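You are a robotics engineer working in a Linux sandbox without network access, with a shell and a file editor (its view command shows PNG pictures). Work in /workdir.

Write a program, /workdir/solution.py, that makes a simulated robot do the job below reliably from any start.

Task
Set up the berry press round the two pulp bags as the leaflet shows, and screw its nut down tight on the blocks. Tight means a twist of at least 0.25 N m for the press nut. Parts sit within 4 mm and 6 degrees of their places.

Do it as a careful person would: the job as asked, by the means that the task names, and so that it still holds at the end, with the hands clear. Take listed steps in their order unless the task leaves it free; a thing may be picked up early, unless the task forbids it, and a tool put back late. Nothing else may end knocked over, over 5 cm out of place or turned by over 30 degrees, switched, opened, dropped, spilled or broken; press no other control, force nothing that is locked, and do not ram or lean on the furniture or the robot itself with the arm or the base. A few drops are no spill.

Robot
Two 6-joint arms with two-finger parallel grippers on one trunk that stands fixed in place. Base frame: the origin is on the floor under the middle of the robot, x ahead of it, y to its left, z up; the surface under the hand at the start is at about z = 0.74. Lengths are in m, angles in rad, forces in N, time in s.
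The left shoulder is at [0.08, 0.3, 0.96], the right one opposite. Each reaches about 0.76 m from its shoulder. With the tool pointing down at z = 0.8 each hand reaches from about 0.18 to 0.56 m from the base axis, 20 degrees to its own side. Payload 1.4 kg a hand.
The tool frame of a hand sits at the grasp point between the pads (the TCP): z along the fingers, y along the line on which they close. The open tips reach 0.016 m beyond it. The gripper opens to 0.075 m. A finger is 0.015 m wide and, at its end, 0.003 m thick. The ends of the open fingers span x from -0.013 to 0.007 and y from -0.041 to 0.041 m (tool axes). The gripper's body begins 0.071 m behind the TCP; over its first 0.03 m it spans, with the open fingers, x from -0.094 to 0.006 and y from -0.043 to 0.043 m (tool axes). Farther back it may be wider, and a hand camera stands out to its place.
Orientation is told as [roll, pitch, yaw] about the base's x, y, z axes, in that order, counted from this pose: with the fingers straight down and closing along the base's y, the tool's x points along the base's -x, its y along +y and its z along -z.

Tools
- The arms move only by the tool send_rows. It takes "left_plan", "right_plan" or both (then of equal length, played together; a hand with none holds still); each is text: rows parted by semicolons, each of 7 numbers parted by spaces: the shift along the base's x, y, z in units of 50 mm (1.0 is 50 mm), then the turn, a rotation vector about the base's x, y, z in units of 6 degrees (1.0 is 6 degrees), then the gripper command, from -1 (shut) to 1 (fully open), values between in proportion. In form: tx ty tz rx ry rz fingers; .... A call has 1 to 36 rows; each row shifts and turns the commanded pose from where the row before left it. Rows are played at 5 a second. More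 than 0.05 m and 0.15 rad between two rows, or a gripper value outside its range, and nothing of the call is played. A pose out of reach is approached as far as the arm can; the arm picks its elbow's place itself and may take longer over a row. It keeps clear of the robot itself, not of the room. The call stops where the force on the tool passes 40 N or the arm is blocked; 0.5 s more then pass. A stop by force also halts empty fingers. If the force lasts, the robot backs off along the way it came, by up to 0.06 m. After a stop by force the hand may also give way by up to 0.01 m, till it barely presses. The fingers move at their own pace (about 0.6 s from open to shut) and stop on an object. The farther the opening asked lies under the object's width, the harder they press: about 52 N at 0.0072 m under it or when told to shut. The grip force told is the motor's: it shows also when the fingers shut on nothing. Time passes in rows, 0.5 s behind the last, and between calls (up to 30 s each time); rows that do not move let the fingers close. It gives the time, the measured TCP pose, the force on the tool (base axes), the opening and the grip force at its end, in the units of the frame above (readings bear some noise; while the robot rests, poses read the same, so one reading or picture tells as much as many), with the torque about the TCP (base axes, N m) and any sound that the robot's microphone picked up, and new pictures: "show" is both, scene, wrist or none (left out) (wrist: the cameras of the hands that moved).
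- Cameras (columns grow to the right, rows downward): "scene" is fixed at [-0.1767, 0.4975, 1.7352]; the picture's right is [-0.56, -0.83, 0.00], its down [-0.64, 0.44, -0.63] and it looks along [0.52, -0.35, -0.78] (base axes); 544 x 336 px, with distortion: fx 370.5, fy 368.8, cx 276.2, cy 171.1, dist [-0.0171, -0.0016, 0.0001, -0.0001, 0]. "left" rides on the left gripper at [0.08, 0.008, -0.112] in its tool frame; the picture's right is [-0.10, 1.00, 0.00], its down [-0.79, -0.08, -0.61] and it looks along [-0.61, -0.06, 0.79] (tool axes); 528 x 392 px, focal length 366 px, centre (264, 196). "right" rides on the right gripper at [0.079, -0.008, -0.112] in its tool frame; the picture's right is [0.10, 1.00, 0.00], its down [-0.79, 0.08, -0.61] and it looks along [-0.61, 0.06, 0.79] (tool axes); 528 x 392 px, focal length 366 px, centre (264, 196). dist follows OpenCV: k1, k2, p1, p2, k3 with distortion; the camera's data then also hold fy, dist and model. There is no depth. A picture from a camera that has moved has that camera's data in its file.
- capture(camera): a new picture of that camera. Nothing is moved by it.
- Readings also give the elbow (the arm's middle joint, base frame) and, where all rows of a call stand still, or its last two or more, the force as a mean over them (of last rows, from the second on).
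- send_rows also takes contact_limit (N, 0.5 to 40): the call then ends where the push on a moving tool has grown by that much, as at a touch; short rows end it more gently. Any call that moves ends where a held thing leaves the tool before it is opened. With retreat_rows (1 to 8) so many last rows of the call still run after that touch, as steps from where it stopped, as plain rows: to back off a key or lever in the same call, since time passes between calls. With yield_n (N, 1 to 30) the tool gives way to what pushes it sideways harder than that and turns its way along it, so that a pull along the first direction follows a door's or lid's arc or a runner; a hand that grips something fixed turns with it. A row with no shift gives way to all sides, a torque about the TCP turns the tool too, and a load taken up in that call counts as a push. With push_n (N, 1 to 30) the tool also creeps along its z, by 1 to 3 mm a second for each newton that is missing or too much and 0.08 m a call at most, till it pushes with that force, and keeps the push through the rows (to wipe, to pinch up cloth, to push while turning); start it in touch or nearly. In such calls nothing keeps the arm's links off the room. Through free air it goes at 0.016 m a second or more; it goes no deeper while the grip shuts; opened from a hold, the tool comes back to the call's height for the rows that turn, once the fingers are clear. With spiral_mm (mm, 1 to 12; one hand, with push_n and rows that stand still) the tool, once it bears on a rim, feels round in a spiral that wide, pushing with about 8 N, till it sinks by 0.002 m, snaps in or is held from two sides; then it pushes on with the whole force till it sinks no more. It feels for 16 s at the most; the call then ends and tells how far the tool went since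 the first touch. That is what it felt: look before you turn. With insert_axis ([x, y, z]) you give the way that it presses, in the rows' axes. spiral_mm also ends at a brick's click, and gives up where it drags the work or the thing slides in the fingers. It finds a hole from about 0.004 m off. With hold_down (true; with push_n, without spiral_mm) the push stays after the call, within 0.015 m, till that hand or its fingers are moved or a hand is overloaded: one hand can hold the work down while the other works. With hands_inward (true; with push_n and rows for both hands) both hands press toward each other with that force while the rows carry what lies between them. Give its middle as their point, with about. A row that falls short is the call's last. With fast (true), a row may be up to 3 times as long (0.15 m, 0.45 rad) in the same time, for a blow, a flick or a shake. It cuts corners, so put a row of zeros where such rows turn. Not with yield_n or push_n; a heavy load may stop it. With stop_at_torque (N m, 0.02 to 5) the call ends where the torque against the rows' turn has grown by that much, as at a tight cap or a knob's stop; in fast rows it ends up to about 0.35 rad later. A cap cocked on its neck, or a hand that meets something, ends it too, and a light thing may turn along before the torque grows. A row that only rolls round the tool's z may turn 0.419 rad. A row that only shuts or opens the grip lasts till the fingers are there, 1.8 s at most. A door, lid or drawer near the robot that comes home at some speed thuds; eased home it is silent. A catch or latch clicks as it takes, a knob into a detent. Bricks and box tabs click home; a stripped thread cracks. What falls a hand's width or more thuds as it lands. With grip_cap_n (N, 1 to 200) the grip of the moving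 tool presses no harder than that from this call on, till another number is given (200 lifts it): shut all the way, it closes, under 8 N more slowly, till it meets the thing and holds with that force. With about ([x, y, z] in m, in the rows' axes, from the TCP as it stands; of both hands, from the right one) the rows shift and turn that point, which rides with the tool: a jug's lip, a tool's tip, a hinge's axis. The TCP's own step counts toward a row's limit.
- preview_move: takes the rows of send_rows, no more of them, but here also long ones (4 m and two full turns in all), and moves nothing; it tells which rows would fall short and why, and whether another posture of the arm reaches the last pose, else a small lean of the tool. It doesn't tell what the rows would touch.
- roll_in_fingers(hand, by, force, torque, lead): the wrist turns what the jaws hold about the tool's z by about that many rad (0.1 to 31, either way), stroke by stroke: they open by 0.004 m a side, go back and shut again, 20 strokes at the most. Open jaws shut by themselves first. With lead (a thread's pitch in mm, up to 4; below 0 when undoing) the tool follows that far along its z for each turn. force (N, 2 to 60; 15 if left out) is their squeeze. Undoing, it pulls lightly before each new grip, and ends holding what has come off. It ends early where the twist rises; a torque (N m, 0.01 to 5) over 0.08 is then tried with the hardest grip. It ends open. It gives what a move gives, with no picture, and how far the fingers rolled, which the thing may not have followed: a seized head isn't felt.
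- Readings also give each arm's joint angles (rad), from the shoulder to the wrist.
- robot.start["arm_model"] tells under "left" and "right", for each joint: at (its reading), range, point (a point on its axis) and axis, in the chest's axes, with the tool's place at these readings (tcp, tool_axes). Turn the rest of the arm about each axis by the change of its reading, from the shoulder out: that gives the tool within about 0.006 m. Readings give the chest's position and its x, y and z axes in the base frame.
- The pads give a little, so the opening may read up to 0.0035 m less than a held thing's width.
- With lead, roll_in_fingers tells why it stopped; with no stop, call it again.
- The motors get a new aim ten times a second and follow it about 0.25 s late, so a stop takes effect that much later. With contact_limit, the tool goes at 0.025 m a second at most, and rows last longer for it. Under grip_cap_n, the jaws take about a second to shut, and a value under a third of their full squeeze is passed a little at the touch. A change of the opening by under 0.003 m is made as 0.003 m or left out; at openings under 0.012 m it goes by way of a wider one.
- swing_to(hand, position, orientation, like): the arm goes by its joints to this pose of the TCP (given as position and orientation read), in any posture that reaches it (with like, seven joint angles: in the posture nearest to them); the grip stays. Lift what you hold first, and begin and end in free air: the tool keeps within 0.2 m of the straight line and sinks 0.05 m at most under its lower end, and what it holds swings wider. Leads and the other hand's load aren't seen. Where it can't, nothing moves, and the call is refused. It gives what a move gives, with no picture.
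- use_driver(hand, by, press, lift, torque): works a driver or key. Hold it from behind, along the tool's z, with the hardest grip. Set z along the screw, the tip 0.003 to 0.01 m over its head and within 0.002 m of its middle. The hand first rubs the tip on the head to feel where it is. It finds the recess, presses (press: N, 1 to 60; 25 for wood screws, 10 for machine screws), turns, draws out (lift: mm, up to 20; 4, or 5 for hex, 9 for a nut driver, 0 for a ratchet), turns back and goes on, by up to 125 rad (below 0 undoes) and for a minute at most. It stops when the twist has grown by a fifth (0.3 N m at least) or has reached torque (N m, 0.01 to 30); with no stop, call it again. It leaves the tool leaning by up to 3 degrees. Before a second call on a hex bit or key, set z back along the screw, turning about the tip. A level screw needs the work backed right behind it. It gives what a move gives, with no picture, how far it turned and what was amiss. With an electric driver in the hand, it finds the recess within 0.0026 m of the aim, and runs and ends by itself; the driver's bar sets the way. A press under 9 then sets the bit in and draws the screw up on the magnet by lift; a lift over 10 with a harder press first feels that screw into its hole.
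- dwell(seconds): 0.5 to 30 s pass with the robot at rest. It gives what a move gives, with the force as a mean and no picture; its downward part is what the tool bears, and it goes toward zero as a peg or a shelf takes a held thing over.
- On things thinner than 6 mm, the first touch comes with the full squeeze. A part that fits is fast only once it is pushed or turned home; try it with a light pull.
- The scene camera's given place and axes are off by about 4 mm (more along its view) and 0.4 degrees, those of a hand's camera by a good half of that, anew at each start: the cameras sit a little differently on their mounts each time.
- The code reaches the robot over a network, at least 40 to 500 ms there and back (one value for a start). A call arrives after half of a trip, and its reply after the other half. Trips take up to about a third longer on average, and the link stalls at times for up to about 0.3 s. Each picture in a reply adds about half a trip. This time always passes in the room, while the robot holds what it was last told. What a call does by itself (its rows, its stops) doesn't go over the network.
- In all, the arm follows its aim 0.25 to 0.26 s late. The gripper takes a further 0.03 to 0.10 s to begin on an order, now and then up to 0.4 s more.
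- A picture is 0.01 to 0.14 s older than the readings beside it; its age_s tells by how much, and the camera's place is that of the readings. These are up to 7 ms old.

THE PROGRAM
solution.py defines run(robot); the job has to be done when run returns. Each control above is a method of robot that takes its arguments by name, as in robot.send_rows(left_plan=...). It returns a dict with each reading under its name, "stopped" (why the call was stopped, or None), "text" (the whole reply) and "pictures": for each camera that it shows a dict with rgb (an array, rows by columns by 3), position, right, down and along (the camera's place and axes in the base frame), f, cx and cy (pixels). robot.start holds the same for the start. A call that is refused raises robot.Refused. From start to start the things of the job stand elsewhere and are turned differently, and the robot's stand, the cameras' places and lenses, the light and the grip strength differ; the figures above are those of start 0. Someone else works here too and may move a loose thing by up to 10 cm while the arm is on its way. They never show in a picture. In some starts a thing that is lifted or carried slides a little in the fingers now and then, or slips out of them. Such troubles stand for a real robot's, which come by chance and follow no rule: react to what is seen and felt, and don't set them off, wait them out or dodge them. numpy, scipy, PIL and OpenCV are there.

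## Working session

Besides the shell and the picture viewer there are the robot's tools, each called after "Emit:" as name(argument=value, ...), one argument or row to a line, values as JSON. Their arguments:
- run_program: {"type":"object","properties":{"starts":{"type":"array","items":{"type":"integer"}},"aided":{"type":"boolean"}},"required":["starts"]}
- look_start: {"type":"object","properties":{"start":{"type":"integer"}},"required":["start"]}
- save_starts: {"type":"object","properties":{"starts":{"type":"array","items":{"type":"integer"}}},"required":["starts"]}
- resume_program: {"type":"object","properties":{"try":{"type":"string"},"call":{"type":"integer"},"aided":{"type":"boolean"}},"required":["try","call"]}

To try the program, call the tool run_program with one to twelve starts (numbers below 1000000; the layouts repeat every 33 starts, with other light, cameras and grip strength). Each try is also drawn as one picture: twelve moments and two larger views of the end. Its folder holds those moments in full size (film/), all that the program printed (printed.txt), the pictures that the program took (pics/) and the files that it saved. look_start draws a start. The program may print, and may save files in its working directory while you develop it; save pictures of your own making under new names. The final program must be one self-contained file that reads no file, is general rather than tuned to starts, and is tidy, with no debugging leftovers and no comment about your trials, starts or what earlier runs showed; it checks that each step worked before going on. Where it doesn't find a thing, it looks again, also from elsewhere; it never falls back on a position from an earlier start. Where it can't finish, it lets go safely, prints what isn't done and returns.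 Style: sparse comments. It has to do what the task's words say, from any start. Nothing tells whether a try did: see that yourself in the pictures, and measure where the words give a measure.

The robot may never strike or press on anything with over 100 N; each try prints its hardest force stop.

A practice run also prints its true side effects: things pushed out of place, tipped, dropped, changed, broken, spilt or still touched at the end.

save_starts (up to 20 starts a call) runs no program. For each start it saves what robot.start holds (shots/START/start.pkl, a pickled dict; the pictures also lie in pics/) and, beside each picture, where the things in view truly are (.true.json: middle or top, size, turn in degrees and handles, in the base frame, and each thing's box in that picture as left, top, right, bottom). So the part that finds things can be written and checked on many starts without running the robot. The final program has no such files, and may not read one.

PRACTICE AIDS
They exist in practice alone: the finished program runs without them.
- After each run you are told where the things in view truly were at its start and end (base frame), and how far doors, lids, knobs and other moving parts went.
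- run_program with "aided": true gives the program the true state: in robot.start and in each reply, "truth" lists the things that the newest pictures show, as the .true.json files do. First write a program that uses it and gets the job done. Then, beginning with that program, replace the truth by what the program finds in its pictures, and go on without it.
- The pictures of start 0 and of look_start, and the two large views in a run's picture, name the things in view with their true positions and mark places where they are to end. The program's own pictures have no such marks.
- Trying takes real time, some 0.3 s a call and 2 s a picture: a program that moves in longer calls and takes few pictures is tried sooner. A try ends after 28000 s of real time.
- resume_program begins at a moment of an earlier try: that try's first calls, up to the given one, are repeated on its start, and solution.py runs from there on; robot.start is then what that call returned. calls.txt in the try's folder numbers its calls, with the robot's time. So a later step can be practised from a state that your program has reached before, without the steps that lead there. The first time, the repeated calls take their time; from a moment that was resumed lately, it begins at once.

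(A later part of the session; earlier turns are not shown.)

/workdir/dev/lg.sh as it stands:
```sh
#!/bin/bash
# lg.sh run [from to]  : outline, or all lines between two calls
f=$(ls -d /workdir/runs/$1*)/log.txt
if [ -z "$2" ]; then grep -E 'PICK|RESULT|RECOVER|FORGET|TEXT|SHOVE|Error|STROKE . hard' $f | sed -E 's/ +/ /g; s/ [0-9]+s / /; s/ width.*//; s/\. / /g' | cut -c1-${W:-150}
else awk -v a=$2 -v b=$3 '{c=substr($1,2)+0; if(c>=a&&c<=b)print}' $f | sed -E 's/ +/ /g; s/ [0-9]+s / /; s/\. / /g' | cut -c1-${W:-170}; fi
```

```bash
cd /workdir && cat src/p90_plan.py
```

```text
# ---------------------------------------------------------------- planning

LIFT, BACK_OFF = 0.042 * UP, -0.042 * UP
TIP = np.array([0.002, 0, 0.014])
HAND = np.insert(np.vstack([SHAPES[name].verts for name in ("finger_a", "palm", "left_camera")]), 3, 1, 1).T
PICK_GAPS, RELEASE_GAP = (0.02, 0.011), 0.008
MARGINS = 0.003, 0.0013
SLIDING_FRICTION, DRAG_FORCE = 0.7, 11
CRANK, CRANK_LIFT, TIP_LAG = np.array([0.044, 0, 0.016]), 0.028 * UP, 10 * DEG


def contacts(kind):
    """Where fingertips may hold a thing: place, height of the tips, closing direction, width (mm) and cost."""
    if kind == "bag":
        for y, z in itertools.product(range(-32, 33, 8), (34, 43)):
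            outer = math.sqrt(62 ** 2 - max(abs(y) - 8, 0) ** 2)
            yield ((outer + 10) / 2, y, z), X, outer - 10, (y / 24) ** 2 + (z - 34) / 25
    elif kind == "half":
        for a in STAVES * DEG:
            out = turn(UP, a) @ X
            yield 70.5 * out + 80.5 * UP, out, 8.6, a * a
    elif kind == "staple":
        for y, z in itertools.product(range(-12, 13, 3), (27, 32)):
            yield (0, y, z), X, 33.6, (y / 7) ** 2 + (z - 27) / 10
    elif kind == "board":
        for y, z in itertools.product(range(-30, 31, 10), (18, 23)):
            yield (34, y, z), X, 17.2, (y / 45) ** 2 + (z - 18) / 10
    elif kind == "block":
        for x, z in itertools.product(range(-45, 46, 9), (5, 11)):
            yield (x, 0, z), Y, 25.6, (x / 45) ** 2 + (z - 5) / 15
    elif kind == "nut":
        for a, z in itertools.product(range(-36, 37, 12), (10, 16)):
            yield (0, 0, z), turn(UP, a * DEG) @ Y, 33.8, (a / 50) ** 2 + (z - 10) / 15


def upright_grips(kind):
    """Tool poses that close on the contacts from above, at every tilt, with their widths and costs."""
    tip = SHAPES["finger_a"].cloud(MM)[0]
    tip = tip[tip[:, 2] > -0.006] * (1, 0, 1)
    tilts = np.arange(-84, 85, 4 if kind == "staple" else 7)
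    for (point, closing, width, cost), tilt, sign in itertools.product(contacts(kind), tilts, (1, -1)):
        y, z = sign * closing, turn(closing, tilt * DEG) @ -UP
        R = np.c_[np.cross(y, z), y, z]
        pad = tip @ R.T
        pad = pad[pad[:, 2] - pad[:, 2].min() < SHAPES[kind].hi[2] - point[2] * MM]
        place = np.multiply(point, MM) - np.r_[(pad.min(0) + pad.max(0))[:2] / 2, pad[:, 2].min()]
        if (np.abs(pad + place - SHAPES[kind].centre) < SHAPES[kind].hi - SHAPES[kind].centre).all(1).sum() > 80:
            yield pose(R, place), width * MM, cost + (tilt / 50) ** 2


def any_grips(kind):
    """Tool poses that pinch a thing between two facing surfaces, from any side, with their widths and costs."""
    shape, rng = SHAPES[kind], np.random.default_rng(0)
    P, N, _ = shape.cloud(shape.radius / 12)
    for i in rng.integers(len(P), size=6000):
        depth = (P[i] - P) @ N[i]
        facing = (N @ N[i] < -0.94) & (depth > 0.004) & (depth < WIDEST - 0.006) & (norm(P[i] - P - np.outer(depth, N[i])) < shape.radius / 16)
        if facing.any():
            width, x = depth[facing].max(), unit(np.cross(N[i], rng.normal(size=3)))
            z, middle = np.cross(x, N[i]), P[i] - N[i] * width / 2
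            yield pose(np.c_[x, N[i], z], middle - rng.uniform(0.005, 0.011) * z), width, (norm(middle - shape.balance) / 0.04) ** 2


class Grips:
    """Those of some tool poses, in a thing's own frame, at which the hand is clear of the thing."""

    def __init__(self, kind, rows, shifts=(0,)):
        self.T, self.width, self.cost = map(np.array, zip(*rows))
        for shift, (name, side) in itertools.product(shifts, (("finger_a", 1), ("finger_b", -1), ("palm", 0), ("left_camera", 0))):
            S = self.T @ pose(p=np.outer(self.width + RELEASE_GAP, side * Y / 2) + shift)
            free = SHAPES[kind].distance(apply(S, SHAPES[name].probes), 0.003).min(1) > 0.002
            self.T, self.width, self.cost = self.T[free], self.width[free], self.cost[free]


GRIPS = {kind: Grips(kind, upright_grips(kind)) for kind in WEIGHT}


def apart(shape, T, obstacles, far):
    """The least distance from a shape, at each of the poses T, to some (shape, pose) pairs."""
    least = np.full(len(T), far)
    for obstacle, S in obstacles:
        M = inv(S) @ T
        c = apply(M, shape.centre)
        near = norm(c - np.clip(c, obstacle.lo, obstacle.hi)) < shape.radius + least
        if near.any():
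            least[near] = np.minimum(least[near], obstacle.distance(apply(M[near], shape.probes), least[near].max()).min(1))
    return least


class Site:
    """A place to put a thing: its pose there, which may follow the estimate, and the way in as shifts from that pose.

    The thing may be let go at an offset, from which it drops or tips into its resting pose.
    """

    def __init__(self, rest, entry, side=None, cost=0.0, offset=pose()):
        self.rest, self.entry, self.side, self.cost, self.offset = rest, np.array(entry), side, cost, offset

    def where(self):
        return self.rest() @ self.offset


class Planner:
    def __init__(self, scene):
        self.scene, self.rng = scene, np.random.default_rng(0)
        self.margin, self.shunned = MARGINS[0], {arm: [] for arm in scene.arms}

    def obstacles(self, skip=()):
        return [(t.shape, t.where()) for t in self.scene.things if t not in skip] + [SHELF]

    def room(self, shape, T, obstacles, far, floor=TABLE):
        """Like apart(), but also minds the table top and the walls along its far and right edges."""
        P = apply(T, shape.probes)
        (_, right), (back, _) = self.scene.table
        planes = np.min([P[..., 2] - floor, back - P[..., 0], P[..., 1] - right], 0).min(1)
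        return np.minimum(planes, apart(shape, T, obstacles, far))

    def clearance(self, arm, q, opening, skip=(), far=0.015, others=(), load=None):
        """The free space round an arm and its load at each posture; `others` are further (shape, pose) pairs."""
        bodies = arm.bodies(q, opening)
        obstacles = self.obstacles([*skip, load]) + list(others)
        moving = bodies[:6] + ([(load.shape, bodies[2][1] @ load.T)] if load else [])
        least = np.full(len(q), far)
        for k, (shape, T) in enumerate(moving):
            own = [] if k in (4, 5) else bodies[6:] if k == 2 else bodies[5:]
            least = np.minimum(least, self.room(shape, T, obstacles + own, far, TABLE - 0.003 * (k < 2)))
        # the robot keeps off its own body by where it reads the hand to be
        *_, wrist, tool = arm.forward(q)
        return np.min([least] + [apart(shape, wrist if k == 4 else tool, [SHELF], far) for k, (shape, _) in enumerate(bodies[:5])], 0)

    def other_arm(self, arm):
        return [body for a in self.scene.arms if a is not arm for body in a.bodies(a.q, a.opening)]

    def route(self, arm, goal, start=None):
        """The corners of a short clear joint path, or None."""
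        start = arm.q if start is None else start
        opening = arm.opening if arm.load else max(arm.opening, arm.asked)
        free = lambda q: self.clearance(arm, q, opening, (), 0.025, self.other_arm(arm), arm.load)
        ends = np.minimum(free(np.array([start, goal])) * 0.6, 0.012) - 0.001
        over = lambda q, pull: [[]] + [[arm.raised(q, rise, pull, 0.5)] for rise in (0.025, 0.05, 0.08, 0.12, 0.17, 0.23)]
        ways = [a + b for pull in (0, 0.07) for a, b in itertools.product(over(start, pull), over(goal, pull))]
        plain = len(ways)
        for _ in range(150):
            via = [arm.raised(start + (goal - start) * t, self.rng.uniform(0, 0.22), self.rng.uniform(-0.04, 0.16), 0.6)
                   for t in (0, self.rng.uniform(0.2, 0.8), 1)]
            via = np.clip(via + self.rng.normal(0, 0.06, (3, 6)), arm.limits[:, 0] + 0.04, arm.limits[:, 1] - 0.04)
            ways.append(list(via[self.rng.random(3) < 0.7]))
        ways = [np.array([start, *way, goal]) for way in ways]
        lengths = [norm(np.diff(way, axis=0) * (0.5, 0.5, 0.35, 0.2, 0.15, 0.08)) for way in ways]
        heights = [arm.forward(way)[3][:, 2, 3].mean() * bool(arm.load) for way in ways]
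        order = np.argsort([length.sum() + 2 * heights[k] + 0.1 * (k >= plain) for k, length in enumerate(lengths)])
        for margin in (0.02, 0.008):
            for k in order:
                along = np.r_[0, np.cumsum(lengths[k] + 1e-9)]
                for step in (0.045, 0.009):
                    at = np.arange(step / 2, along[-1], step)
                    q = np.array([np.interp(at, along, column) for column in ways[k].T]).T
                    needed = np.minimum(np.minimum(ends[0] + 0.15 * at, ends[1] + 0.15 * (along[-1] - at)), margin)
                    if len(q) and (free(q) < needed).any():
                        break
                else:
                    return ways[k][1:]
        return None

    def way_out(self, arm):
        """A short straight move that frees a hand, upward if nothing is in the way."""
        ways = unit(np.vstack([UP, UP + self.rng.normal(size=(120, 3))]))
        q = arm.inverse(shifted(arm.forward(arm.q)[3], np.array([0.006, 0.014, 0.025, 0.04])[:, None, None] * ways), LEAST_BEND + 0.04)
        q = np.clip(q, arm.limits[:, 0] + 0.02, arm.limits[:, 1] - 0.02)
        free = np.array([self.clearance(arm, step, arm.opening, (), 0.008, self.other_arm(arm), arm.load) for step in q])
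        return q[:, np.argmax(free.sum(0) + 2 * free.min(0) + 0.15 * arm.forward(q[-1])[3][:, 2, 3])]

    def reach_cost(self, arm, at, shifts=(LIFT,)):
        """How hard it is to reach tool poses and to shift them, and those postures. Poses that went wrong cost more."""
        q = arm.reach(np.array([shifted(at, d) for d in (0, *shifts)]))
        slack = arm.slack(q).min(0)
        cost = np.where(slack > 0.04, np.maximum(1 - slack / 0.35, 0) ** 2, np.inf)
        for T in self.shunned[arm]:
            difference = (at - T)[..., :3, :] * [[4, 4, 4, 30], [4, 4, 4, 30], [4, 4, 4, 8]]
            cost += 2 * np.exp(-(difference ** 2).sum((-1, -2)))
        return cost, q

    def tightness(self, arm, postures, opening, skip=()):
        """The cost of the least clearance in each column of postures."""
        least = np.full(postures.shape[1], 0.015)
        for q in postures:
            live = least > self.margin
            if live.any():
                least[live] = np.minimum(least[live], self.clearance(arm, q[live], np.broadcast_to(opening, len(q))[live], skip))
        return np.where(least > self.margin, 2.5 * (1 - least / 0.015) ** 2 + 6 * np.maximum(1 - least / 0.007, 0) ** 2, np.inf)

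    def hold_costs(self, arm, thing, tools, width, shifts=(LIFT,), gaps=PICK_GAPS):
        """The cost of holding a thing at tool poses that are reached by some shifts, for each gap beside the fingers."""
        reach, q = self.reach_cost(arm, tools, shifts)
        q = np.concatenate([q, [q[0] + share * (q[1] - q[0]) for share in (0.25, 0.5)]])
        costs = np.full((len(gaps), len(tools)), np.inf)
        for k, spare in enumerate(gaps):
            ok = reach + k < costs.min(0)
            costs[k, ok] = reach[ok] + k + self.tightness(arm, q[:, ok], np.minimum(width[ok] + spare, WIDEST), [thing])
        return costs

    def grip_cost(self, arm, thing, site=None, at=None, among=slice(None)):
        """The cost of each grip for putting a thing at a site, or else for picking it up (were it `at` another pose)."""
        grips = GRIPS[thing.kind]
        tools = (site.where() if site else thing.where() if at is None else at) @ grips.T
        cost, way = np.full(len(tools), np.inf), (site.entry, [RELEASE_GAP]) if site else ()
        cost[among] = self.hold_costs(arm, thing, tools[among], grips.width[among], *way).min(0)
        return cost + (site.cost if site else np.where(np.abs(tools[:, 2, 1]) < 0.27, grips.cost, np.inf))

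    def landing(self, arm, sites):
        """The best of some sites for an arm's load as it now sits in the fingers."""
        if not sites:
            return None
        tools = np.array([site.where() for site in sites]) @ inv(arm.load.T)
        way = norm(gap(arm.hand(), tools) * np.repeat([3, 0.3], 3)) + [site.cost for site in sites]
        costs = {k: way[k] + self.hold_costs(arm, arm.load, tools[k:k + 1], np.array([arm.opening]), sites[k].entry, [RELEASE_GAP]).min()
                 for k in np.argsort(self.reach_cost(arm, tools)[0] + way)[:40]}
        best = min(costs, key=costs.get)
        return sites[best] if np.isfinite(costs[best]) else None

    def on_table(self, shape, T):
        (near, right), (back, left) = self.scene.table + [[0.015], [-0.015]]
        P = apply(T, shape.probes[::4])[..., :2]
        return ((P.min(-2) > (near, right)) & (P.max(-2) < (back, left))).all(-1)

    def may_drop(self, thing):
        """Whether there is only bare table under a thing."""
        T = shifted(thing.where(), np.linspace(0, TABLE - thing.middle()[2], 8)[:, None] * UP)
        return self.on_table(thing.shape, T[0]) and apart(thing.shape, T, self.obstacles([thing]), 0.01).min() > 0.008

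    def spots(self, thing):
        """Free places on the table where a thing could be put down for a new grip."""
        x, y, yaw = self.rng.uniform((0.24, -0.45, 0), (0.52, 0.45, 2 * math.pi), (1500, 3)).T
        rests = rests_of(thing.kind)
        own = max(rests, key=lambda rest: rest[2, :3] @ thing.where()[2, :3])
        T = flat(x, y, TABLE, yaw) @ np.array([rests[0], own] * (len(x) // 2))
        T = T[self.on_table(thing.shape, T)]
        T = T[apart(thing.shape, T, self.obstacles([thing]), 0.016) > 0.015][:500]
        return [Site(lambda S=S: S, [LIFT]) for S in T]

    def choose(self, things, sites, stands=()):
        """The next move toward one of the sites: arm, thing, grip and site, which may be a stop on the way."""
        arms = self.scene.arms
        picks = {(arm, t): self.grip_cost(arm, t) for arm in arms for t in things}
        puts = {(arm, s): self.grip_cost(arm, things[0], s) for arm in arms for s in sites}
        moves = [(picks[arm, t] + puts[arm, s], arm, t, s) for arm in arms for t in things for s in sites]
        cost, arm, thing, site = min(moves, key=lambda move: move[0].min())
        best = cost.min(), (arm, thing, int(cost.argmin()), site)
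        onward = {arm: np.min([puts[arm, s] for s in sites], 0) + GRIPS[thing.kind].cost for arm in arms}
        if best[0] > min(c.min() for c in onward.values()) + 3:
            for t in things:
                for spots in (stands, self.spots(t)):
                    stop = self.stopover(t, spots, {a: picks[a, t] for a in arms}, onward)
                    best = cheaper(best, stop)
                    if np.isfinite(stop[0]):
                        break
        return best[1] if np.isfinite(best[0]) else None

    def stopover(self, thing, spots, inward, onward):
        """The cheapest spot where a grip that can take the thing now gives way to one that can put it in its place."""
        grips, poses, stages = GRIPS[thing.kind], np.array([s.where() for s in spots]), []
        if not spots:
            return np.inf, None
        usable = np.any([(row @ grips.T @ HAND).min(1) > TABLE for row in np.unique(poses[:, 2].round(4), axis=0)], 0)
        for costs in (inward, onward):
            stage = {}
            for arm, cost in costs.items():
                among = np.argsort(np.where(usable, cost, np.inf))[:min(np.isfinite(cost[usable]).sum(), 20000 // len(spots))]
                if len(among):
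                    stage[arm] = among, cost[among] + self.reach_cost(arm, poses[:, None] @ grips.T[among])[0]
            if not stage:
                return np.inf, None
            stages.append(stage)
        way = 2 * norm(apply(poses, thing.shape.centre) - thing.middle()) + 1.5
        rough = way + sum(np.min([cost.min(1) for _, cost in stage.values()], 0) for stage in stages)
        best = np.inf, None
        for k in np.argsort(rough)[:30]:
            if rough[k] >= best[0] - 0.3:
                break
            first = {a: inward[a] + self.grip_cost(a, thing, spots[k], None, among) for a, (among, _) in stages[0].items()}
            second = [onward[a] - grips.cost + self.grip_cost(a, thing, None, poses[k], among) for a, (among, _) in stages[1].items()]
            arm = min(first, key=lambda a: first[a].min())
            total = first[arm].min() + np.min(second) + way[k]
            if total < best[0]:
                best = total, (arm, thing, int(first[arm].argmin()), spots[k])
        return best

    def vantages(self, arm, point, others=()):
        """Postures from which an arm's camera sees a point past the shut fingers, the easiest first."""
        heading = azimuth(point - arm.foot)
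        swing, dip, roll, distance = (a.ravel() for a in np.meshgrid(range(-60, 61, 15), range(25, 70, 14), (-40, 0, 40), (0.24, 0.3, 0.36)))
        sight = turn(UP, heading + swing * DEG) @ turn(Y, dip * DEG) @ np.c_[Y, UP, X] @ turn(UP, roll * DEG)
        q = arm.reach(pose(sight @ turn(X, -14 * DEG), point - distance[:, None] * sight[..., 2]) @ inv(arm.camera))
        q, distance = q[arm.slack(q) > 0.12], distance[arm.slack(q) > 0.12]
        ok = self.clearance(arm, q, np.zeros(len(q)), (), 0.036, self.other_arm(arm) + list(others)) > 0.035
        return q[ok][np.argsort(8 * distance[ok] + 0.3 * norm(q[ok] - arm.q))]

    def lookouts(self, arm, point):
        """Two postures from which an arm's camera has a free sight of a point, from different sides."""
        q = self.vantages(arm, point)
        if len(q):
            way = unit(arm.eye(q)[:, :3, 3] - point)
            ray = point + np.linspace(0.025, 0.2, 30)[:, None, None] * way
            free = np.min([shape.distance(apply(inv(T), ray), 0.01).min(0) for shape, T in self.obstacles()], 0) > 0.005
            q, way = q[free][:70], way[free][:70]
        return q[[0, np.argmin(way @ way[0])]] if len(q) else []

    def watching(self, arm, thing, busy=None):
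        """The posture from which an arm's camera sees most of a thing's edges; the other arm will be in posture `busy`."""
        other, best = next(a for a in self.scene.arms if a is not arm), (10, None)
        busy = other.q if busy is None else busy
        postures = self.vantages(arm, apply(thing.where(busy), thing.shape.centre), other.bodies(busy, other.opening))[:90]
        for q in postures[::max(len(postures) // 15, 1)]:
            shot = Shot(arm, arm.view, self.scene.arms)
            shot.stance = {arm: (q, 0.0), other: (busy, other.opening)}
            edge = self.scene.render(shot).edges(self.scene.things.index(thing), 3.0)
            best = better(best, (len(edge["points"]) if edge else 0, q))
        return best[1]

    def pokes(self, arm, points, swings=(-25, 0, 25), pitches=range(0, 81, 8), rolls=range(-90, 91, 45)):
        """Tool poses that put the shut fingertips on some points, for a range of hand attitudes (points by attitudes)."""
        swing, pitch, roll = (a.ravel() * DEG for a in np.meshgrid(swings, pitches, rolls))
        R = turn(UP, azimuth(points.mean(0) - arm.foot) + swing) @ turn(Y, -pitch) @ turn(UP, roll) @ DOWN
        return pose(R, points[:, None] - R @ TIP)

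    def stroke(self, nut, hard, last=None):
        """A clockwise push on a handle of the nut: arm, hand attitude, and the azimuths to start, touch and end at.

        A hard push is a short one, made with the side of the fingers so that they can't ride under the handle.
        """
        best = np.inf, None
        for arm, half_turn, behind in itertools.product(self.scene.arms, (0, math.pi), np.array([28, 36, 44]) * DEG):
            heading = azimuth(nut.T[:3, 3] - arm.foot)
            handle = heading + 55 * DEG + (yaw_of(nut.T) + half_turn - heading - 55 * DEG) % (2 * math.pi)
            end = handle - 30 * DEG if hard else heading + 45 * DEG
            if not hard and handle > heading + 235 * DEG:
                continue
            points = apply(flat(*nut.T[:3, 3], np.linspace(handle + behind, end, 6)), CRANK)
            tools = self.pokes(arm, points, range(-45, 46, 15) if hard else (0,), range(30, 73, 6), (0,))
            cost, q = self.reach_cost(arm, tools)
            cost = cost.max(0) + 3 * (tools[0, :, 2, 0] - 0.67) ** 2 + 2 * behind + (last not in (None, arm))
            cost += 12 * hard * (1 + tools[0, :, :3, 0] @ turn(UP, handle) @ -X / norm(tools[0, :, :2, 0]))
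            ok = np.isfinite(cost)
            cost[ok] += 0.3 * self.tightness(arm, np.array([q[0, 0], (2 * q[0, 0] + q[1, 0]) / 3])[:, ok], 0.0)
            ok = np.isfinite(cost)
            cost[ok] += 0.3 * self.tightness(arm, q[0][:, ok], 0.0, [nut])
            if cost.min() < best[0]:
                best = cost.min(), (arm, tools[0, cost.argmin(), :3, :3], handle + behind, handle + TIP_LAG, end)
        return best[1]

    def righting(self, thing):
        """For a thing that has tumbled: arm, grip, width, and a pose over a free spot from which it tips most upright."""
        shape, count, best = thing.shape, 20000, (np.inf, None)
        grips = Grips(thing.kind, any_grips(thing.kind), (0, BACK_OFF / 3, BACK_OFF))
        ups, height, outcome = tipping(thing.kind)
        outcome = 4 * outcome + 40 * height
        for arm in self.scene.arms:
            costs = lambda tools, width, gaps: self.hold_costs(arm, thing, tools, width, [tools[:, :3, :3] @ BACK_OFF, LIFT], gaps).min(0)
            taking = grips.cost + costs(thing.T @ grips.T, grips.width, PICK_GAPS)
            tools = pose(random_turns(self.rng, count), self.rng.uniform((0.28, -0.45, TABLE + 0.04), (0.6, 0.45, TABLE + 0.04), (count, 3)))
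            tools = tools[np.isfinite(self.reach_cost(arm, tools)[0])]
            lowest = (tools[:, 2, :3] @ HAND[:3]).min(1)
            for k in np.argsort(taking)[:min(np.isfinite(taking).sum(), 120)]:
                T = tools @ inv(grips.T[k])
                up, middle = ups.query(T[:, 2, :3])[1], apply(T, shape.balance)
                lower = middle[:, 2] - height[up] - TABLE - 0.004
                fall = np.maximum(lower - lowest - 0.03, 0)
                T = shifted(T, np.outer(fall - lower, UP))
                cost = taking[k] + outcome[up] + np.where(fall < 0.03, 120 * fall, np.inf) + 2 * tools[:, 2, 1] ** 2
                cost += 20 * np.maximum(np.abs(norm(middle[:, :2] - arm.foot[:2]) - 0.42) - 0.06, 0)
                near = np.argsort(cost)[:80]
                near = near[(cost[near] < best[0] - 0.3) & self.on_table(shape, T[near])]
                free = apart(shape, T[near], self.obstacles([thing]), 0.05)
                cost[near] += 60 * (0.05 - free)
                near = near[free > 0.025][:15]
                if len(near):
                    cost = cost[near] + costs(T[near] @ grips.T[k], np.full(len(near), grips.width[k]), [RELEASE_GAP])
                    best = cheaper(best, (cost.min(), (arm, grips.T[k], grips.width[k], T[near[cost.argmin()]])))
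        return best[1]

    def touches(self, thing):
        """Where a fingertip can push a thing's side or draw its top along without tipping it: points, normals, directions."""
        T = thing.where()
        P, N, _ = thing.shape.cloud(0.006)
        P, N, middle = apply(T, P), N @ T[:3, :3].T, apply(T, thing.shape.balance)
        base = cv2.convexHull(np.float32(P[P[:, 2] < P[:, 2].min() + 0.002, :2]))
        top = P[(N[:, 2] > 0.9) & (P[:, 2] > P[:, 2].max() - 0.002)]
        within = lambda outline, point, margin=0: cv2.pointPolygonTest(outline, tuple(point[:2]), True) > margin
        for way in turn(UP, np.arange(0, 360, 15) * DEG) @ X if len(top) > 3 else ():
            points = [top.mean(0) - back * way for back in np.arange(0, 0.04, 0.002)]
            firm = [point for point in points if within(cv2.convexHull(np.float32(top[:, :2])), point, 0.004)
                    and within(base, 0.8 * point + 0.2 * middle + SLIDING_FRICTION * (point[2] - TABLE) * way)]
            yield from ((point, UP, way) for point in firm[:1])
        sides = np.flatnonzero((np.abs(N[:, 2]) < 0.2) & (np.abs(P[:, 2] - min(TABLE + 0.02, P[:, 2].max() - 0.003)) < 0.004))
        for k, slant in itertools.product(self.rng.permutation(sides)[:40], (-20, 0, 20)):
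            if not within(base, P[k] + 0.012 * N[k]):
                yield P[k], N[k], turn(UP, slant * DEG) @ unit(N[k] * (-1, -1, 0))

    def slides(self, thing):
        """The clear poses that a thing takes as a fingertip moves it over the table, each with its touch and travel."""
        point, normal, way = map(np.array, zip(*self.touches(thing)))
        shape, obstacles, step = thing.shape, self.obstacles([thing]), 0.01
        T, live = np.repeat(thing.where()[None], len(point), 0), np.full(len(point), True)
        least = min(apart(shape, T[:1], obstacles, 0.02)[0] - 0.002, 0.012)
        span = np.where(normal[:, 2] > 0.9, 1, 0.55 * shape.radius)[:, None] ** 2
        for n in range(1, 21):
            middle = apply(T, shape.balance)
            lever = (point + (n - 1) * step * way - middle) * (1, 1, 0)
            shift = step * unit(span * way + lever * (lever * way).sum(1, keepdims=True))
            spin = np.cross(lever, shift) / span
            share = step / norm(shift + np.cross(spin, lever))[:, None]
            R = rot(spin * share) @ T[:, :3, :3]
            T = pose(R, middle + shift * share - R @ shape.balance)
            facing = (R @ thing.where()[:3, :3].T @ normal[..., None])[..., 0]
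            live &= ((facing[:, 2] > 0.9) | ((facing * shift).sum(1) < -0.75 * step)) & self.on_table(shape, T)
            live[live] = apart(shape, T[live], obstacles, 0.02) > least
            yield from ((T[k], point[k], normal[k], n * step * way[k]) for k in np.flatnonzero(live) if n % 2 == 0)

    def shove(self, thing):
        """How to bring a thing within reach: arm, first tool pose, its shift, whether it is on top, and the outcome."""
        slides, grips, arms = list(self.slides(thing)), GRIPS[thing.kind], self.scene.arms
        T = np.array([thing.where()] + [slide[0] for slide in slides])
        tools = T[:, None] @ grips.T[np.argsort(grips.cost * self.rng.random(len(grips.T)))[:80]]
        reach = np.min([self.reach_cost(arm, tools)[0] for arm in arms], 0)
        far = np.min([norm(apply(T, thing.shape.centre)[:, :2] - arm.foot[:2]) for arm in arms], 0)
        remote = 5 * np.minimum(np.sort(reach)[:, :20], 2).mean(1) + 10 * np.maximum(far - 0.5, 0)
        rough = remote[1:] + [6 * norm(slide[3]) for slide in slides] - 40 * apart(thing.shape, T[1:], self.obstacles([thing]), 0.04)
        best = np.inf, None
        for k in np.argsort(rough)[:150]:
            (end, point, normal, shift), options = slides[k], []
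            if rough[k] > best[0] - 1.5:
                break
            on_top = normal[2] > 0.9
            for arm in arms:
                first = point + 0.016 * normal * (not on_top)
                tools = self.pokes(arm, np.linspace(first, point + shift, 6), pitches=range(8, 65, 8))
                cost, q = self.reach_cost(arm, tools)
                cost = cost.max(0) + 0.5 * (1 + tools[0, :, 2, 2]) + 50 * (point[2] - TABLE) * on_top
                pressed = q[0] + arm.give(q[0], TIP, min(0.4 * DRAG_FORCE, 90 * (point[2] - TABLE - 0.005)) * on_top)
                for postures, skip in ((q[:, 0], [thing] * int(on_top)), (np.concatenate([pressed, q[1, -1:]]), [thing])):
                    ok = rough[k] + cost < best[0]
                    cost[ok] += self.tightness(arm, postures[:, ok], 0.0, skip)
                options.append((rough[k] + cost.min(), (arm, tools[0, cost.argmin()], point + shift - first, on_top, end)))
            cost, plan = cheaper(*options)
            if cost < best[0]:
                grip = min(self.grip_cost(arm, thing, at=end).min() for arm in arms)
                cost += 0.5 * min(grip, 12 if remote[k + 1] < remote[0] - 0.3 else np.inf)
                best = cheaper(best, (cost, plan))
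        return best[1]
```

```bash
cd /workdir && cat src/p91_goals.py && W=170 dev/lg.sh 034_start222 | tail -40; echo; W=170 dev/lg.sh 034_start223 | tail -30
```

```text
# ---------------------------------------------------------------- what the leaflet shows

# kind: height over the table, and the way in as (outward, upward) shifts, all in mm
PLACES = dict(
    bag=(45, [(12, 45), (3, 10)]),
    half=(39.8, [(12, 40), (3, 9)]),
    staple=(95.3, [(0, 40), (0, 28)]),
    board=(107, [(4, 48), (0.8, 34)]),
    block=(143, [(6, 28), (1, 7)]),
    nut=(181, [(0, 35), (0, 18)]),
)
HALF_ROUND = ("bag", "half", "board")
PITCH = 2 * MM


def place_of(scene, kind, side):
    """Where a part belongs. Half-round parts lie on either side of the rib, the others toward its two ends."""
    offset = dict(staple=SOCKET[1], block=24).get(kind, 0)
    T = scene.things[0].T @ flat(side * offset * MM, 0, PLACES[kind][0] * MM, side * math.pi / 2)
    halves = [half for half in scene.of("half") if half.side]
    if kind == "staple" and len(halves) == 2:
        a, b = (apply(inv(T) @ half.T, SOCKET * (1, -side * half.side, 1) * MM) for half in halves)
        T = T @ flat(*(a + b)[:2] / 2, 0, 0.25 * math.atan((b - a)[1] / (b - a)[0]))
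    return T


def yaws_of(kind):
    return np.arange(0, 360, 360 if kind in HALF_ROUND else 15 if kind == "nut" else 180) * DEG


def misfit(scene, thing, side):
    """How far a part is from a place, as a share of what is allowed."""
    T, centre = place_of(scene, thing.kind, side), pose(p=thing.shape.centre)
    if thing.kind == "nut":
        x, y, z = apply(inv(T), thing.where()[:3, 3])
        return max(math.hypot(x, y) / (4 * MM), z / (4 * MM), lean_of(thing.where()) / (6 * DEG))
    error = gap(T @ flat(0, 0, 0, yaws_of(thing.kind)) @ centre, thing.where() @ centre)
    return np.maximum(norm(error[:, :3]) / (4 * MM), norm(error[:, 3:]) / (6 * DEG)).min()


def free_sides(scene, kind):
    return [side for side in (1, -1)[:PARTS[kind]] if all(t.side != side for t in scene.of(kind))]


def sites_of(scene, kind, side):
    """The ways to let a part go at its place: a staple may slide home, also aslant, and a block may tip flat."""
    out = side * scene.things[0].T[:3, 1 if kind in HALF_ROUND else 0]
    entry = np.array([(a * out + b * UP) * MM for a, b in PLACES[kind][1]])
    variants = [(pose(), entry, 0.0)]
    if kind == "staple":
        variants, mouth = [], pose(p=0.02 * UP)
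        for h, slant in itertools.product((6, 11, 16), (0, -11, 11)):
            offset = mouth @ pose(turn(Y, slant * DEG)) @ inv(mouth) @ pose(p=h * MM * UP)
            along = place_of(scene, kind, side)[:3, :3] @ offset[:3, 2]
            variants.append((offset, np.outer(entry[:, 2] - h * MM, along), (h - 6) / 6 + abs(slant) / 8))
    elif kind == "block":
        edge = pose(p=side * SHAPES[kind].hi[1] * Y)
        variants += [(edge @ pose(turn(X, -side * a * DEG)) @ inv(edge), entry, 1 + a / 10) for a in (14, 27)]
    return [Site(lambda Z=Z: place_of(scene, kind, side) @ Z, way, side, cost, inv(Z) @ offset @ Z)
            for offset, way, cost in variants for Z in flat(0, 0, 0, yaws_of(kind))]


def stands_of(scene, kind):
    """Where a staple can be stood for a new grip: in the near sockets, or in an empty seat of its holder."""
    if kind != "staple":
        return []
    stands = [Site(s.rest, s.entry, offset=s.offset) for s in sites_of(scene, kind, -1)[:2]]
    for holder, x, yaw in itertools.product(scene.of("holder"), SEATS, yaws_of(kind)):
        stands.append(Site(lambda h=holder, T=flat(x * MM, 0, 4 * MM, yaw): h.T @ T, [0.035 * UP, 0.023 * UP], offset=pose(p=0.005 * UP)))
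    return [s for s in stands if all(t.holder or norm(t.T[:3, 3] - s.rest()[:3, 3]) > 0.02 for t in scene.of(kind))]
c0 RECOVER 
c6 PICK bag(485,233,771 y-67 l0) left grip [ 34 -34 50.] tilt 49
c13 TEXT DROP bag(492,113,963 y-153 l25)
c14 TEXT ['heard: thud']
c15 FORGET bag(491,108,968 y-155 l26)
c15 RECOVER the bag slipped
c28 TEXT TUMBLED bag [0.492 0.066 0.814] 4 0.67
c28 PICK bag(631,-189,771 y112 l0) right grip [36 3 52.] tilt 28
c47 RESULT bag [-1.7 1.0 0.3|-0.8 -0.2 0.2] stop
c47 PICK bag(384,-89,772 y-149 l0) left grip [ 34 -34 59.] tilt 49
c66 RESULT bag [-0.7 -0.4 0.3|-1.0 0.4 0.6] misfit 0.24
c66 SHOVE-UPRIGHT bag(492,70,811 y8 l90)
c66 SHOVED False bag(492,70,811 y8 l90)
c66 SHOVE-UPRIGHT bag(492,70,811 y8 l90)
c66 SHOVED False bag(492,70,811 y8 l90)
c66 RECOVER no way to move a bag was found
c74 SHOVE-UPRIGHT bag(492,70,811 y9 l90)
c74 SHOVED False bag(492,70,811 y9 l90)
c74 SHOVE-UPRIGHT bag(492,70,811 y9 l90)
c74 SHOVED False bag(492,70,811 y9 l90)
c74 RECOVER no way to move a bag was found
c82 SHOVE-UPRIGHT bag(492,70,812 y11 l90)
c82 SHOVED False bag(492,70,812 y11 l90)
c82 SHOVE-UPRIGHT bag(492,70,812 y11 l90)
c82 SHOVED False bag(492,70,812 y11 l90)

c310 RECOVER the nut slipped
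c319 TEXT TUMBLED nut [0.9 0.082 0.79 ] 0 0.45
c325 TEXT TUMBLED nut [0.252 0.09 0.878] 4 0.45
c331 TEXT TUMBLED nut [0.244 0.218 0.822] 4 0.45
c339 TEXT TUMBLED nut [0.9 0.09 0.79] 0 0.45
c342 TEXT TUMBLED nut [0.636 0.57 0.83 ] 2 0.45
c345 TEXT TUMBLED nut [0.836 0.05 0.846] 2 0.45
c353 TEXT TUMBLED nut [0.9 0.082 0.798] 0 0.45
c356 TEXT TUMBLED nut [0.828 0.058 0.854] 2 0.45
c356 TEXT TUMBLED nut [0.932 0.162 0.758] 0 0.45
c356 RECOVER the nut slipped
c364 TEXT TUMBLED nut [0.9 0.082 0.79 ] 0 0.45
c370 TEXT TUMBLED nut [0.252 0.09 0.878] 4 0.45
c376 TEXT TUMBLED nut [0.244 0.218 0.83 ] 4 0.45
c384 TEXT TUMBLED nut [0.908 0.098 0.79 ] 0 0.45
c390 TEXT TUMBLED nut [0.244 0.09 0.886] 4 0.45
c390 TEXT TUMBLED nut [0.852 0.058 0.854] 0 0.45
c398 TEXT TUMBLED nut [0.908 0.098 0.79 ] 0 0.45
c404 TEXT TUMBLED nut [0.252 0.098 0.894] 4 0.45
c404 TEXT TUMBLED nut [0.852 0.058 0.854] 0 0.45
c404 RECOVER the nut slipped
c412 TEXT TUMBLED nut [0.9 0.082 0.79 ] 0 0.45
c418 TEXT TUMBLED nut [0.252 0.09 0.878] 4 0.45
c424 TEXT TUMBLED nut [0.244 0.218 0.83 ] 4 0.45
c432 TEXT TUMBLED nut [0.9 0.082 0.798] 0 0.45
c438 TEXT TUMBLED nut [0.252 0.098 0.886] 4 0.45
c444 TEXT TUMBLED nut [ 0.252 -0.086 0.886] 4 0.45
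c452 TEXT TUMBLED nut [0.892 0.082 0.79 ] 0 0.45
c458 TEXT TUMBLED nut [0.244 0.266 0.814] 4 0.45
c461 TEXT TUMBLED nut [0.644 0.554 0.838] 2 0.45
```

```bash
cd /workdir && ls runs/034_start223 runs/034_start223/film runs/034_start222/film; W=170 dev/lg.sh 034_start223 | grep -n -i -B6 -A2 "DROP nut" | tail -20
```

```text
runs/034_start222/film:
00_0s.png
01_22s.png
02_61s.png
03_77s.png
04_96s.png
05_117s.png
06_155s.png
07_187s.png
08_224s.png
09_254s.png
10_305s.png
11_351s.png

runs/034_start223:
calls.txt
film
film.png
log.txt
mot.pkl
ov
pics
printed.txt
solution.py
st
start.pkl

runs/034_start223/film:
00_0s.png
01_69s.png
02_137s.png
03_214s.png
04_306s.png
05_494s.png
06_686s.png
07_1054s.png
08_1235s.png
09_1461s.png
10_1811s.png
11_2102s.png
34-c261 RESULT board [0.6 1.5 -0.2|-0.1 -0.3 0.1] misfit 0.39
35-c261 PICK block(290,-379,753 y102 l0) right grip [-32 0 27.] tilt 21
36-c281 RESULT block [0.0 -0.1 -0.1|0.0 -1.1 0.2] misfit 0.19
37-c281 PICK block(426,-409,753 y-84 l0) right grip [-39 0 29.] tilt 21
38-c301 RESULT block [1.2 0.8 0.0|-0.3 -1.2 -0.2] misfit 0.32
39-c301 PICK nut(335,-25,758 y27 l0) right grip [-2 1 28.] tilt 28
40:c308 TEXT DROP nut(339,-18,944 y1 l16)
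41-c309 TEXT ["right hand out of reach, approached as far as the arm can: row 1 (row 1: the arm can't take that pose from this posture; short by 0.0 m and 0.052 rad)", 'hear
42-c310 TEXT ['heard: thud']
```

View /workdir/runs/034_start223/film/11_2102s.png

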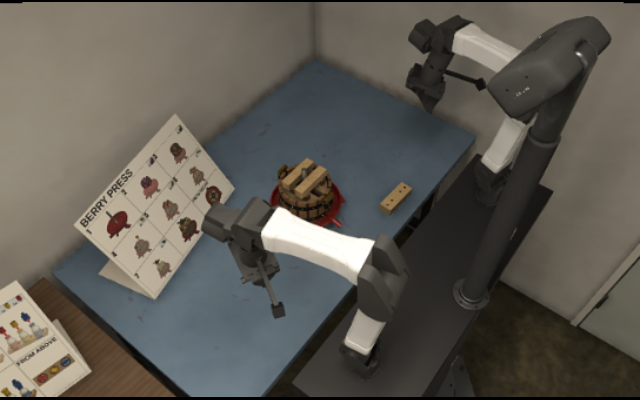

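View /workdir/runs/034_start222/film/11_351s.png

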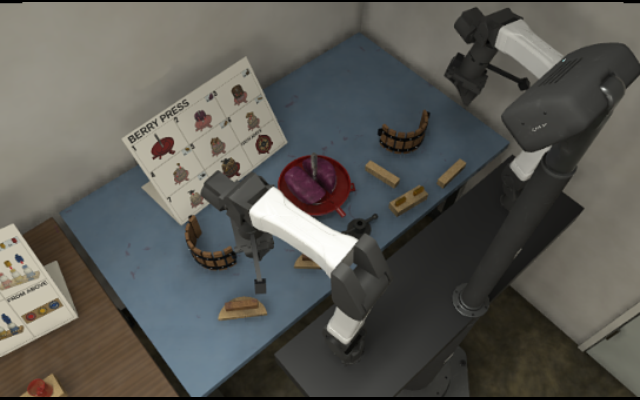

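```bash
cd /workdir && W=170 dev/lg.sh 034_start226 | grep -v TUMBLED | tail -32; tail -5 runs/034_start226/printed.txt | cut -c1-600; echo; W=170 dev/lg.sh 034_start221 | grep -B3 -A3 blocked
```

```text
c131 RESULT half [-1.4 -0.0 -0.0|0.1 -0.0 0.2] stop
c131 PICK half(374,-365,788 y2 l0) right grip [ 69 -17 97.] tilt 7
c149 RESULT half [0.4 0.7 0.1|0.0 0.0 0.3] misfit 0.23
c149 PICK staple(281,-215,766 y-88 l0) right grip [ 0 -5 48.] tilt 4
c167 RESULT staple [0.2 -0.3 -0.2|-0.2 0.0 -0.5] stop
c167 PICK staple(406,-72,857 y-90 l0) right grip [ 0 -7 49.] tilt 36
c187 RESULT staple [1.4 -0.1 -0.2|0.0 0.1 0.6] misfit 0.36
c187 PICK staple(283,-281,766 y-87 l0) right grip [ 0 -5 48.] tilt 4
c207 RESULT staple [-0.1 0.4 -0.3|0.4 -0.1 0.0] misfit 0.11
c207 PICK board(342,279,758 y13 l0) left grip [34 13 33.] tilt 56
c225 RESULT board [0.5 0.3 -0.0|-0.1 -0.4 0.2] misfit 0.11
c225 PICK board(315,154,758 y84 l0) left grip [34 5 34.] tilt 0
c230 TEXT ['stopped in row 10 (left hand): the held thing left the tool; the commanded pose is now the measured one']
c230 FORGET board(314,155,801 y84 l0)
c230 RECOVER the board slipped from the left hand
c239 PICK board(310,156,758 y79 l0) right grip [ 34 -15 34.] tilt 0
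c269 RESULT board [-0.3 1.3 -0.0|-0.3 -0.2 -0.8] stop
c269 PICK board(276,123,758 y-1 l0) right grip [ 34 -13 33.] tilt 56
c288 RESULT board [-1.3 -0.7 -0.3|-0.4 -0.4 0.0] misfit 0.38
c288 PICK block(265,-457,753 y-109 l0) right grip [-32 0 27.] tilt 21
c308 RESULT block [0.6 0.2 -0.2|0.2 -1.6 0.0] misfit 0.27
c308 PICK block(517,-417,753 y-10 l0) right grip [-39 0 29.] tilt 21
c330 RESULT block [3.8 0.6 -0.5|-0.6 -1.9 -0.8] misfit 0.88
c330 PICK block(469,-71,896 y88 l1) right grip [-39 0 29.] tilt 21
c346 RESULT block [-0.3 1.2 -0.0|-0.4 -0.8 0.0] misfit 0.35
c346 PICK nut(321,-13,758 y145 l0) right grip [ 3 0 28.] tilt 21
c353 TEXT DROP nut(380,-19,954 y163 l28)
c354 TEXT ['heard: thud']
c355 FORGET nut(378,-16,957 y163 l29)
c355 RECOVER the nut slipped
c362 PICK nut(358,26,758 y149 l0) right grip [ 3 0 28.] tilt 21
c380 RESULT nut [-0.1 0.2 -0.6|0.1 -0.1 -0.0] misfit 0.05
Setback: the board slipped from the left hand.
drop nut(380,-19,954 y163 l28)
Setback: the nut slipped.
The press is set up and its nut is tight.
misfits bag 0.58 boa 0.31 blo 0.19 sta 0.35 sta 0.43 bag 0.63 blo 0.28 hal 0.45 hal 0.14 boa 0.42 nut 0.05 | real 1462s

c324 PICK board(371,218,758 y12 l0) right grip [ 34 -23 40.] tilt 42
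c343 RESULT board [1.6 -0.3 -0.3|-0.5 -0.4 -0.2] misfit 0.34
c343 PICK block(471,-301,753 y-74 l0) left grip [-39 0 26.] tilt 56
c348 RECOVER the left hand is blocked
c358 PICK block(472,-301,753 y-74 l0) right grip [-33 0 27.] tilt 28
c383 RESULT block [-3.0 -1.2 0.2|-0.1 -1.7 -9.8] misfit 1.65
c383 PICK block(562,38,896 y81 l1) right grip [-40 0 24.] tilt 70
```

```bash
cd /workdir && cat dev/dbg.py
```

```text
exec(open('/workdir/dev/lib.py').read())
import traceback, os
class Tap:
    def __init__(s, r): s.r = r; s.start = r.start; s.Refused = r.Refused; s.n = 0; s.truth = {}; s.last = r.start; s.rec = []
    def __getattr__(s, k):
        def f(**kw):
            o = getattr(s.r, k)(**kw); s.n += 1
            if 'left_position' in o: s.last = o
            s.truth = o.get('truth') or s.truth
            return o
        return f
def tilt(G): return round(math.acos(np.clip(-G[2,2],-1,1))/DEG)
def f6(g): return '[%.1f %.1f %.1f|%.1f %.1f %.1f]' % (*(g[:3]*1e3), *(g[3:]/DEG))
def desc(t): T = t.where(); return '%s(%d,%d,%d y%d l%d)' % (t.kind, *np.round(t.middle() * 1e3), yaw_of(T) / DEG, lean_of(T) / DEG)
_trial = trial; LOG = [print]
def trial(scene, shots, kind, T, cov=STANDING):
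    r = _trial(scene, shots, kind, T, cov); LOG[0]('    trial', kind, np.round(apply(r[1], SHAPES[kind].centre) * 1e3), 'y%d l%d %.2f' % (yaw_of(r[1]) / DEG, lean_of(r[1]) / DEG, r[0])); return r
_gt = guess_tumbled; JOB = [None]
def packed(shots): return [(sh.arm.side, {a.side: v for a, v in sh.stance.items()}, dict(rgb=sh.view.rgb, f=sh.view.f, cx=sh.view.cx, cy=sh.view.cy)) for sh in shots]
def guess_tumbled(scene, shots, close_ups, kind, point):
    j = JOB[0]; j.save(); pickle.dump((packed(shots), packed(close_ups), kind, point), open('st/tumbled%03d.pkl' % j.tap.n, 'wb'))
    r = _gt(scene, shots, close_ups, kind, point); j.log('TEXT TUMBLED', kind, point, len(close_ups), '%.2f' % r[0]); return r
class Dbg(Job):
    def __init__(s, robot):
        s.tap = Tap(robot); super().__init__(s.tap); s.t0 = time.time(); s.logf = open('log.txt', 'w'); os.makedirs('ov', exist_ok=True); os.makedirs('st', exist_ok=True)
        s.mot = []; send = s.driver.send; LOG[0] = s.log; JOB[0] = s
        def logged(commands, look=False, **o):
            pre = {a: (a.q.copy(), a.command.copy(), a.bias.copy()) for a in commands}; r = send(commands, look, **o)
            for a, c in commands.items(): s.mot.append(dict(n=s.tap.n, side=a.side, pre=pre[a], cmd=c, q=a.q.copy(), load=a.load and a.load.kind, com=a.load and apply(a.load.T, a.load.shape.centre), F=r.get(a.side + '_mean force', r[a.side + '_contact_force']), M=r[a.side + '_wrist_torque']))
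            extra = [l for l in r['text'].split('\n') if 'sound' in l or 'microphone' in l or 'stopped' in l or 'reach' in l or 'left the' in l or 'heard' in l]
            if extra: s.log('  TEXT', extra)
            return r
        s.driver.send = logged
    def log(s, *a): print('c%d %ds' % (s.tap.n, time.time()-s.t0), *a, file=s.logf, flush=True)
    def see(s, shots):
        before = {t: t.T for t in s.scene.things}
        fits = super().see(shots)
        for sh in shots[:2]:
            cv2.imwrite('ov/%03d_%s.jpg' % (s.tap.n, sh.arm.side), picture(s.scene, sh, 1)[..., ::-1], [1, 92]); cv2.imwrite('ov/%03d_%s_raw.jpg' % (s.tap.n, sh.arm.side), sh.view.rgb[..., ::-1], [1, 97])
        t = getattr(s, 'focus', None)
        if t in fits: s.log('  see', ''.join(sh.arm.side[0] for sh in shots), t.kind, 'n%d e%.2f c%.2f' % (fits[t].count, fits[t].edges, fits[t].colour), f6(gap(before[t], t.T)),
              ' '.join('BAD:%s' % x.kind for x, f in fits.items() if f.bad))
        return fits
    def follow(s, arm, corners, pace, look=False, **o):
        D = getattr(s, 'drops', [])
        if arm.load and arm.load.kind in D and pace > 0.02 and s.tap.n > getattr(s, 'after', 0):
            D.remove(arm.load.kind); path = s.driver.paced(arm, corners, pace); path = path[:s.rand.integers(5, 12)]
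            for _ in range(40):
                q = arm.inverse(nudged(arm.forward(path[-1])[3], np.r_[0, 0, 0.03, s.rand.normal(0, 0.55, 3)]))
                if arm.slack(q) > 0.05 and s.planner.clearance(arm, np.linspace(path[-1], q, 8)[1:], arm.opening + 0.02, (), 0.015, s.planner.other_arm(arm), arm.load).min() > 0.012:
                    path = np.vstack([path, s.driver.paced(arm, [q], 0.03, path[-1])]); break
            s.driver.play({arm: path}, 1, free=False); s.log('TEXT DROP', desc(arm.load)); print('drop', desc(arm.load))
            s.driver.jaws(arm, arm.opening + 0.02, 4); s.driver.jaws(arm, 0, 5)
            if arm.opening < 0.003: s.lose(arm.load, 'slipped')
        r = super().follow(arm, corners, pace, look, **o)
        s.log('  move', arm.side[0], len(corners), f6(gap(arm.hand(np.array(corners[-1])), arm.hand())), 'F', np.round(s.tap.last[arm.side + '_contact_force']), 'op %.1f' % (arm.opening*1e3))
        return r
    def tour(s, jitter):
        shots = super().tour(jitter)
        pickle.dump([(sh.arm.side, {a.side: v for a, v in sh.stance.items()}, dict(rgb=sh.view.rgb, f=sh.view.f, cx=sh.view.cx, cy=sh.view.cy)) for sh in shots], open('st/tour%03d.pkl' % s.tap.n, 'wb')); s.save()
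        return shots
    def survey(s):
        s.log('SURVEY'); s.focus = None
        try: super().survey()
        finally: s.log('FOUND', s.scene.table is not None and s.scene.table.ravel(), ' '.join(map(desc, s.scene.things)))
    def recover(s):
        s.log('RECOVER', getattr(s, 'why', '')); super().recover()
    def guard(s, f, *a):
        s.save()
        try: return f(*a)
        except Setback as e: s.why = str(e); raise
    def install(s, kind): return s.guard(super().install, kind)
    def screw_down(s): return s.guard(super().screw_down)
    def forget(s, thing): s.log('FORGET', desc(thing)); super().forget(thing)
    def pick(s, arm, thing, G, width, *a):
        s.focus = thing
        s.log('PICK', desc(thing), arm.side, 'grip', np.round(G[:3, 3]*1e3), 'tilt', tilt(G), 'width %.1f' % (width*1e3))
        return super().pick(arm, thing, G, width, *a)
    def put(s, arm, sites):
        thing = s.focus = arm.load; site = sites[0]; s.log('PUT', thing.kind, site.side, site.where()[:3, 3], 'cost %.1f' % site.cost)
        super().put(arm, sites)
        R = min((x.rest() for x in sites), key=lambda R: norm(gap(R, thing.T)))
        s.log('RESULT', thing.kind, f6(gap(R, thing.T)), 'misfit %.2f' % misfit(s.scene, thing, site.side) if site.side else 'stop')
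    def shove(s, thing):
        s.focus = thing; s.log('SHOVE', desc(thing)); r = super().shove(thing); s.log('SHOVED', r, desc(thing)); return r
    def set_upright(s, thing):
        s.focus = thing; s.log('SHOVE-UPRIGHT', desc(thing)); r = super().set_upright(thing); s.log('SHOVED', r, desc(thing)); return r
    def stroke(s, nut, hard):
        s.focus = nut; k = len(s.mot); r = super().stroke(nut, hard)
        s.log('STROKE', s.cranking.side[0], 'hard' * hard, r, 'play %.2f' % (s.play(nut) * 1e3), desc(nut), 'F', [int(norm(np.array(m['F']))) for m in s.mot[k:] if len(m['cmd']) == 4]); return r
    def let_go(s, arm, T):
        s.log('  let go', f6(gap(T, arm.load.where()))); return super().let_go(arm, T)
    def save(s):
        pickle.dump(s.mot, open('mot.pkl', 'wb')); d = s.driver
        pickle.dump(dict(call=s.tap.n, arms=[{k: v for k, v in a.__dict__.items() if k not in ('load','view')} for a in s.arms], P=s.scene.P, table=s.scene.table, tone=[d.tone[a] for a in s.arms], hints=s.hints,
                         things=[(t.kind, t.T, t.slot, t.side, t.tries) for t in s.scene.things]), open('st/%03d.pkl' % s.tap.n, 'wb'))
    def load(s, path, live=True):
        o = pickle.load(open(path, 'rb'))
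        for a, v, t in zip(s.arms, o['arms'], o['tone']): a.__dict__.update(v); s.driver.tone[a] = t
        s.tap.n = o['call']
        for a in s.arms:
            if live: s.driver.capture(a)
        s.scene.P, s.scene.table, s.hints = o['P'], o['table'], o.get('hints', s.hints); s.scene.things = []
        for k, T, slot, side, *tries in o['things']:
            t = Thing(k, T, slot); t.side = side; t.tries = (tries or [0])[0]; s.scene.things.append(t)
        s.scene.posture = {a: a.q for a in s.arms}
        if live and len(s.scene.things) >= 14:
            rec = s.recover
            def once(): s.recover = rec
            s.recover = once
def go(robot, start=None, state=None, drops=0, kinds=None, after=0, screw=True):
    if state: robot.start = pickle.load(open('/workdir/shots/%d/start.pkl' % start, 'rb')) if isinstance(start, int) else pickle.load(open(start, 'rb'))
    pickle.dump({k: v for k, v in robot.start.items()}, open('start.pkl', 'wb'))
    j = Dbg(robot)
    try:
        if state: j.load(state)
        j.rand = np.random.default_rng(int(robot.start['pictures']['left']['rgb'].sum())); j.after = after; j.tight = not screw
        j.drops = list(j.rand.choice(kinds or list(PLACES), drops, replace=False))
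        j.work(); j.withdraw(); j.report()
        print('misfits', ' '.join('%s %.2f' % (t.kind[:3], misfit(j.scene, t, t.side)) for t in j.scene.things if t.side), '| real %ds' % (time.time() - j.t0))
    except Exception as e:
        j.log(traceback.format_exc()); print('CRASH', traceback.format_exc()[-500:])
    j.save()
    return j
```

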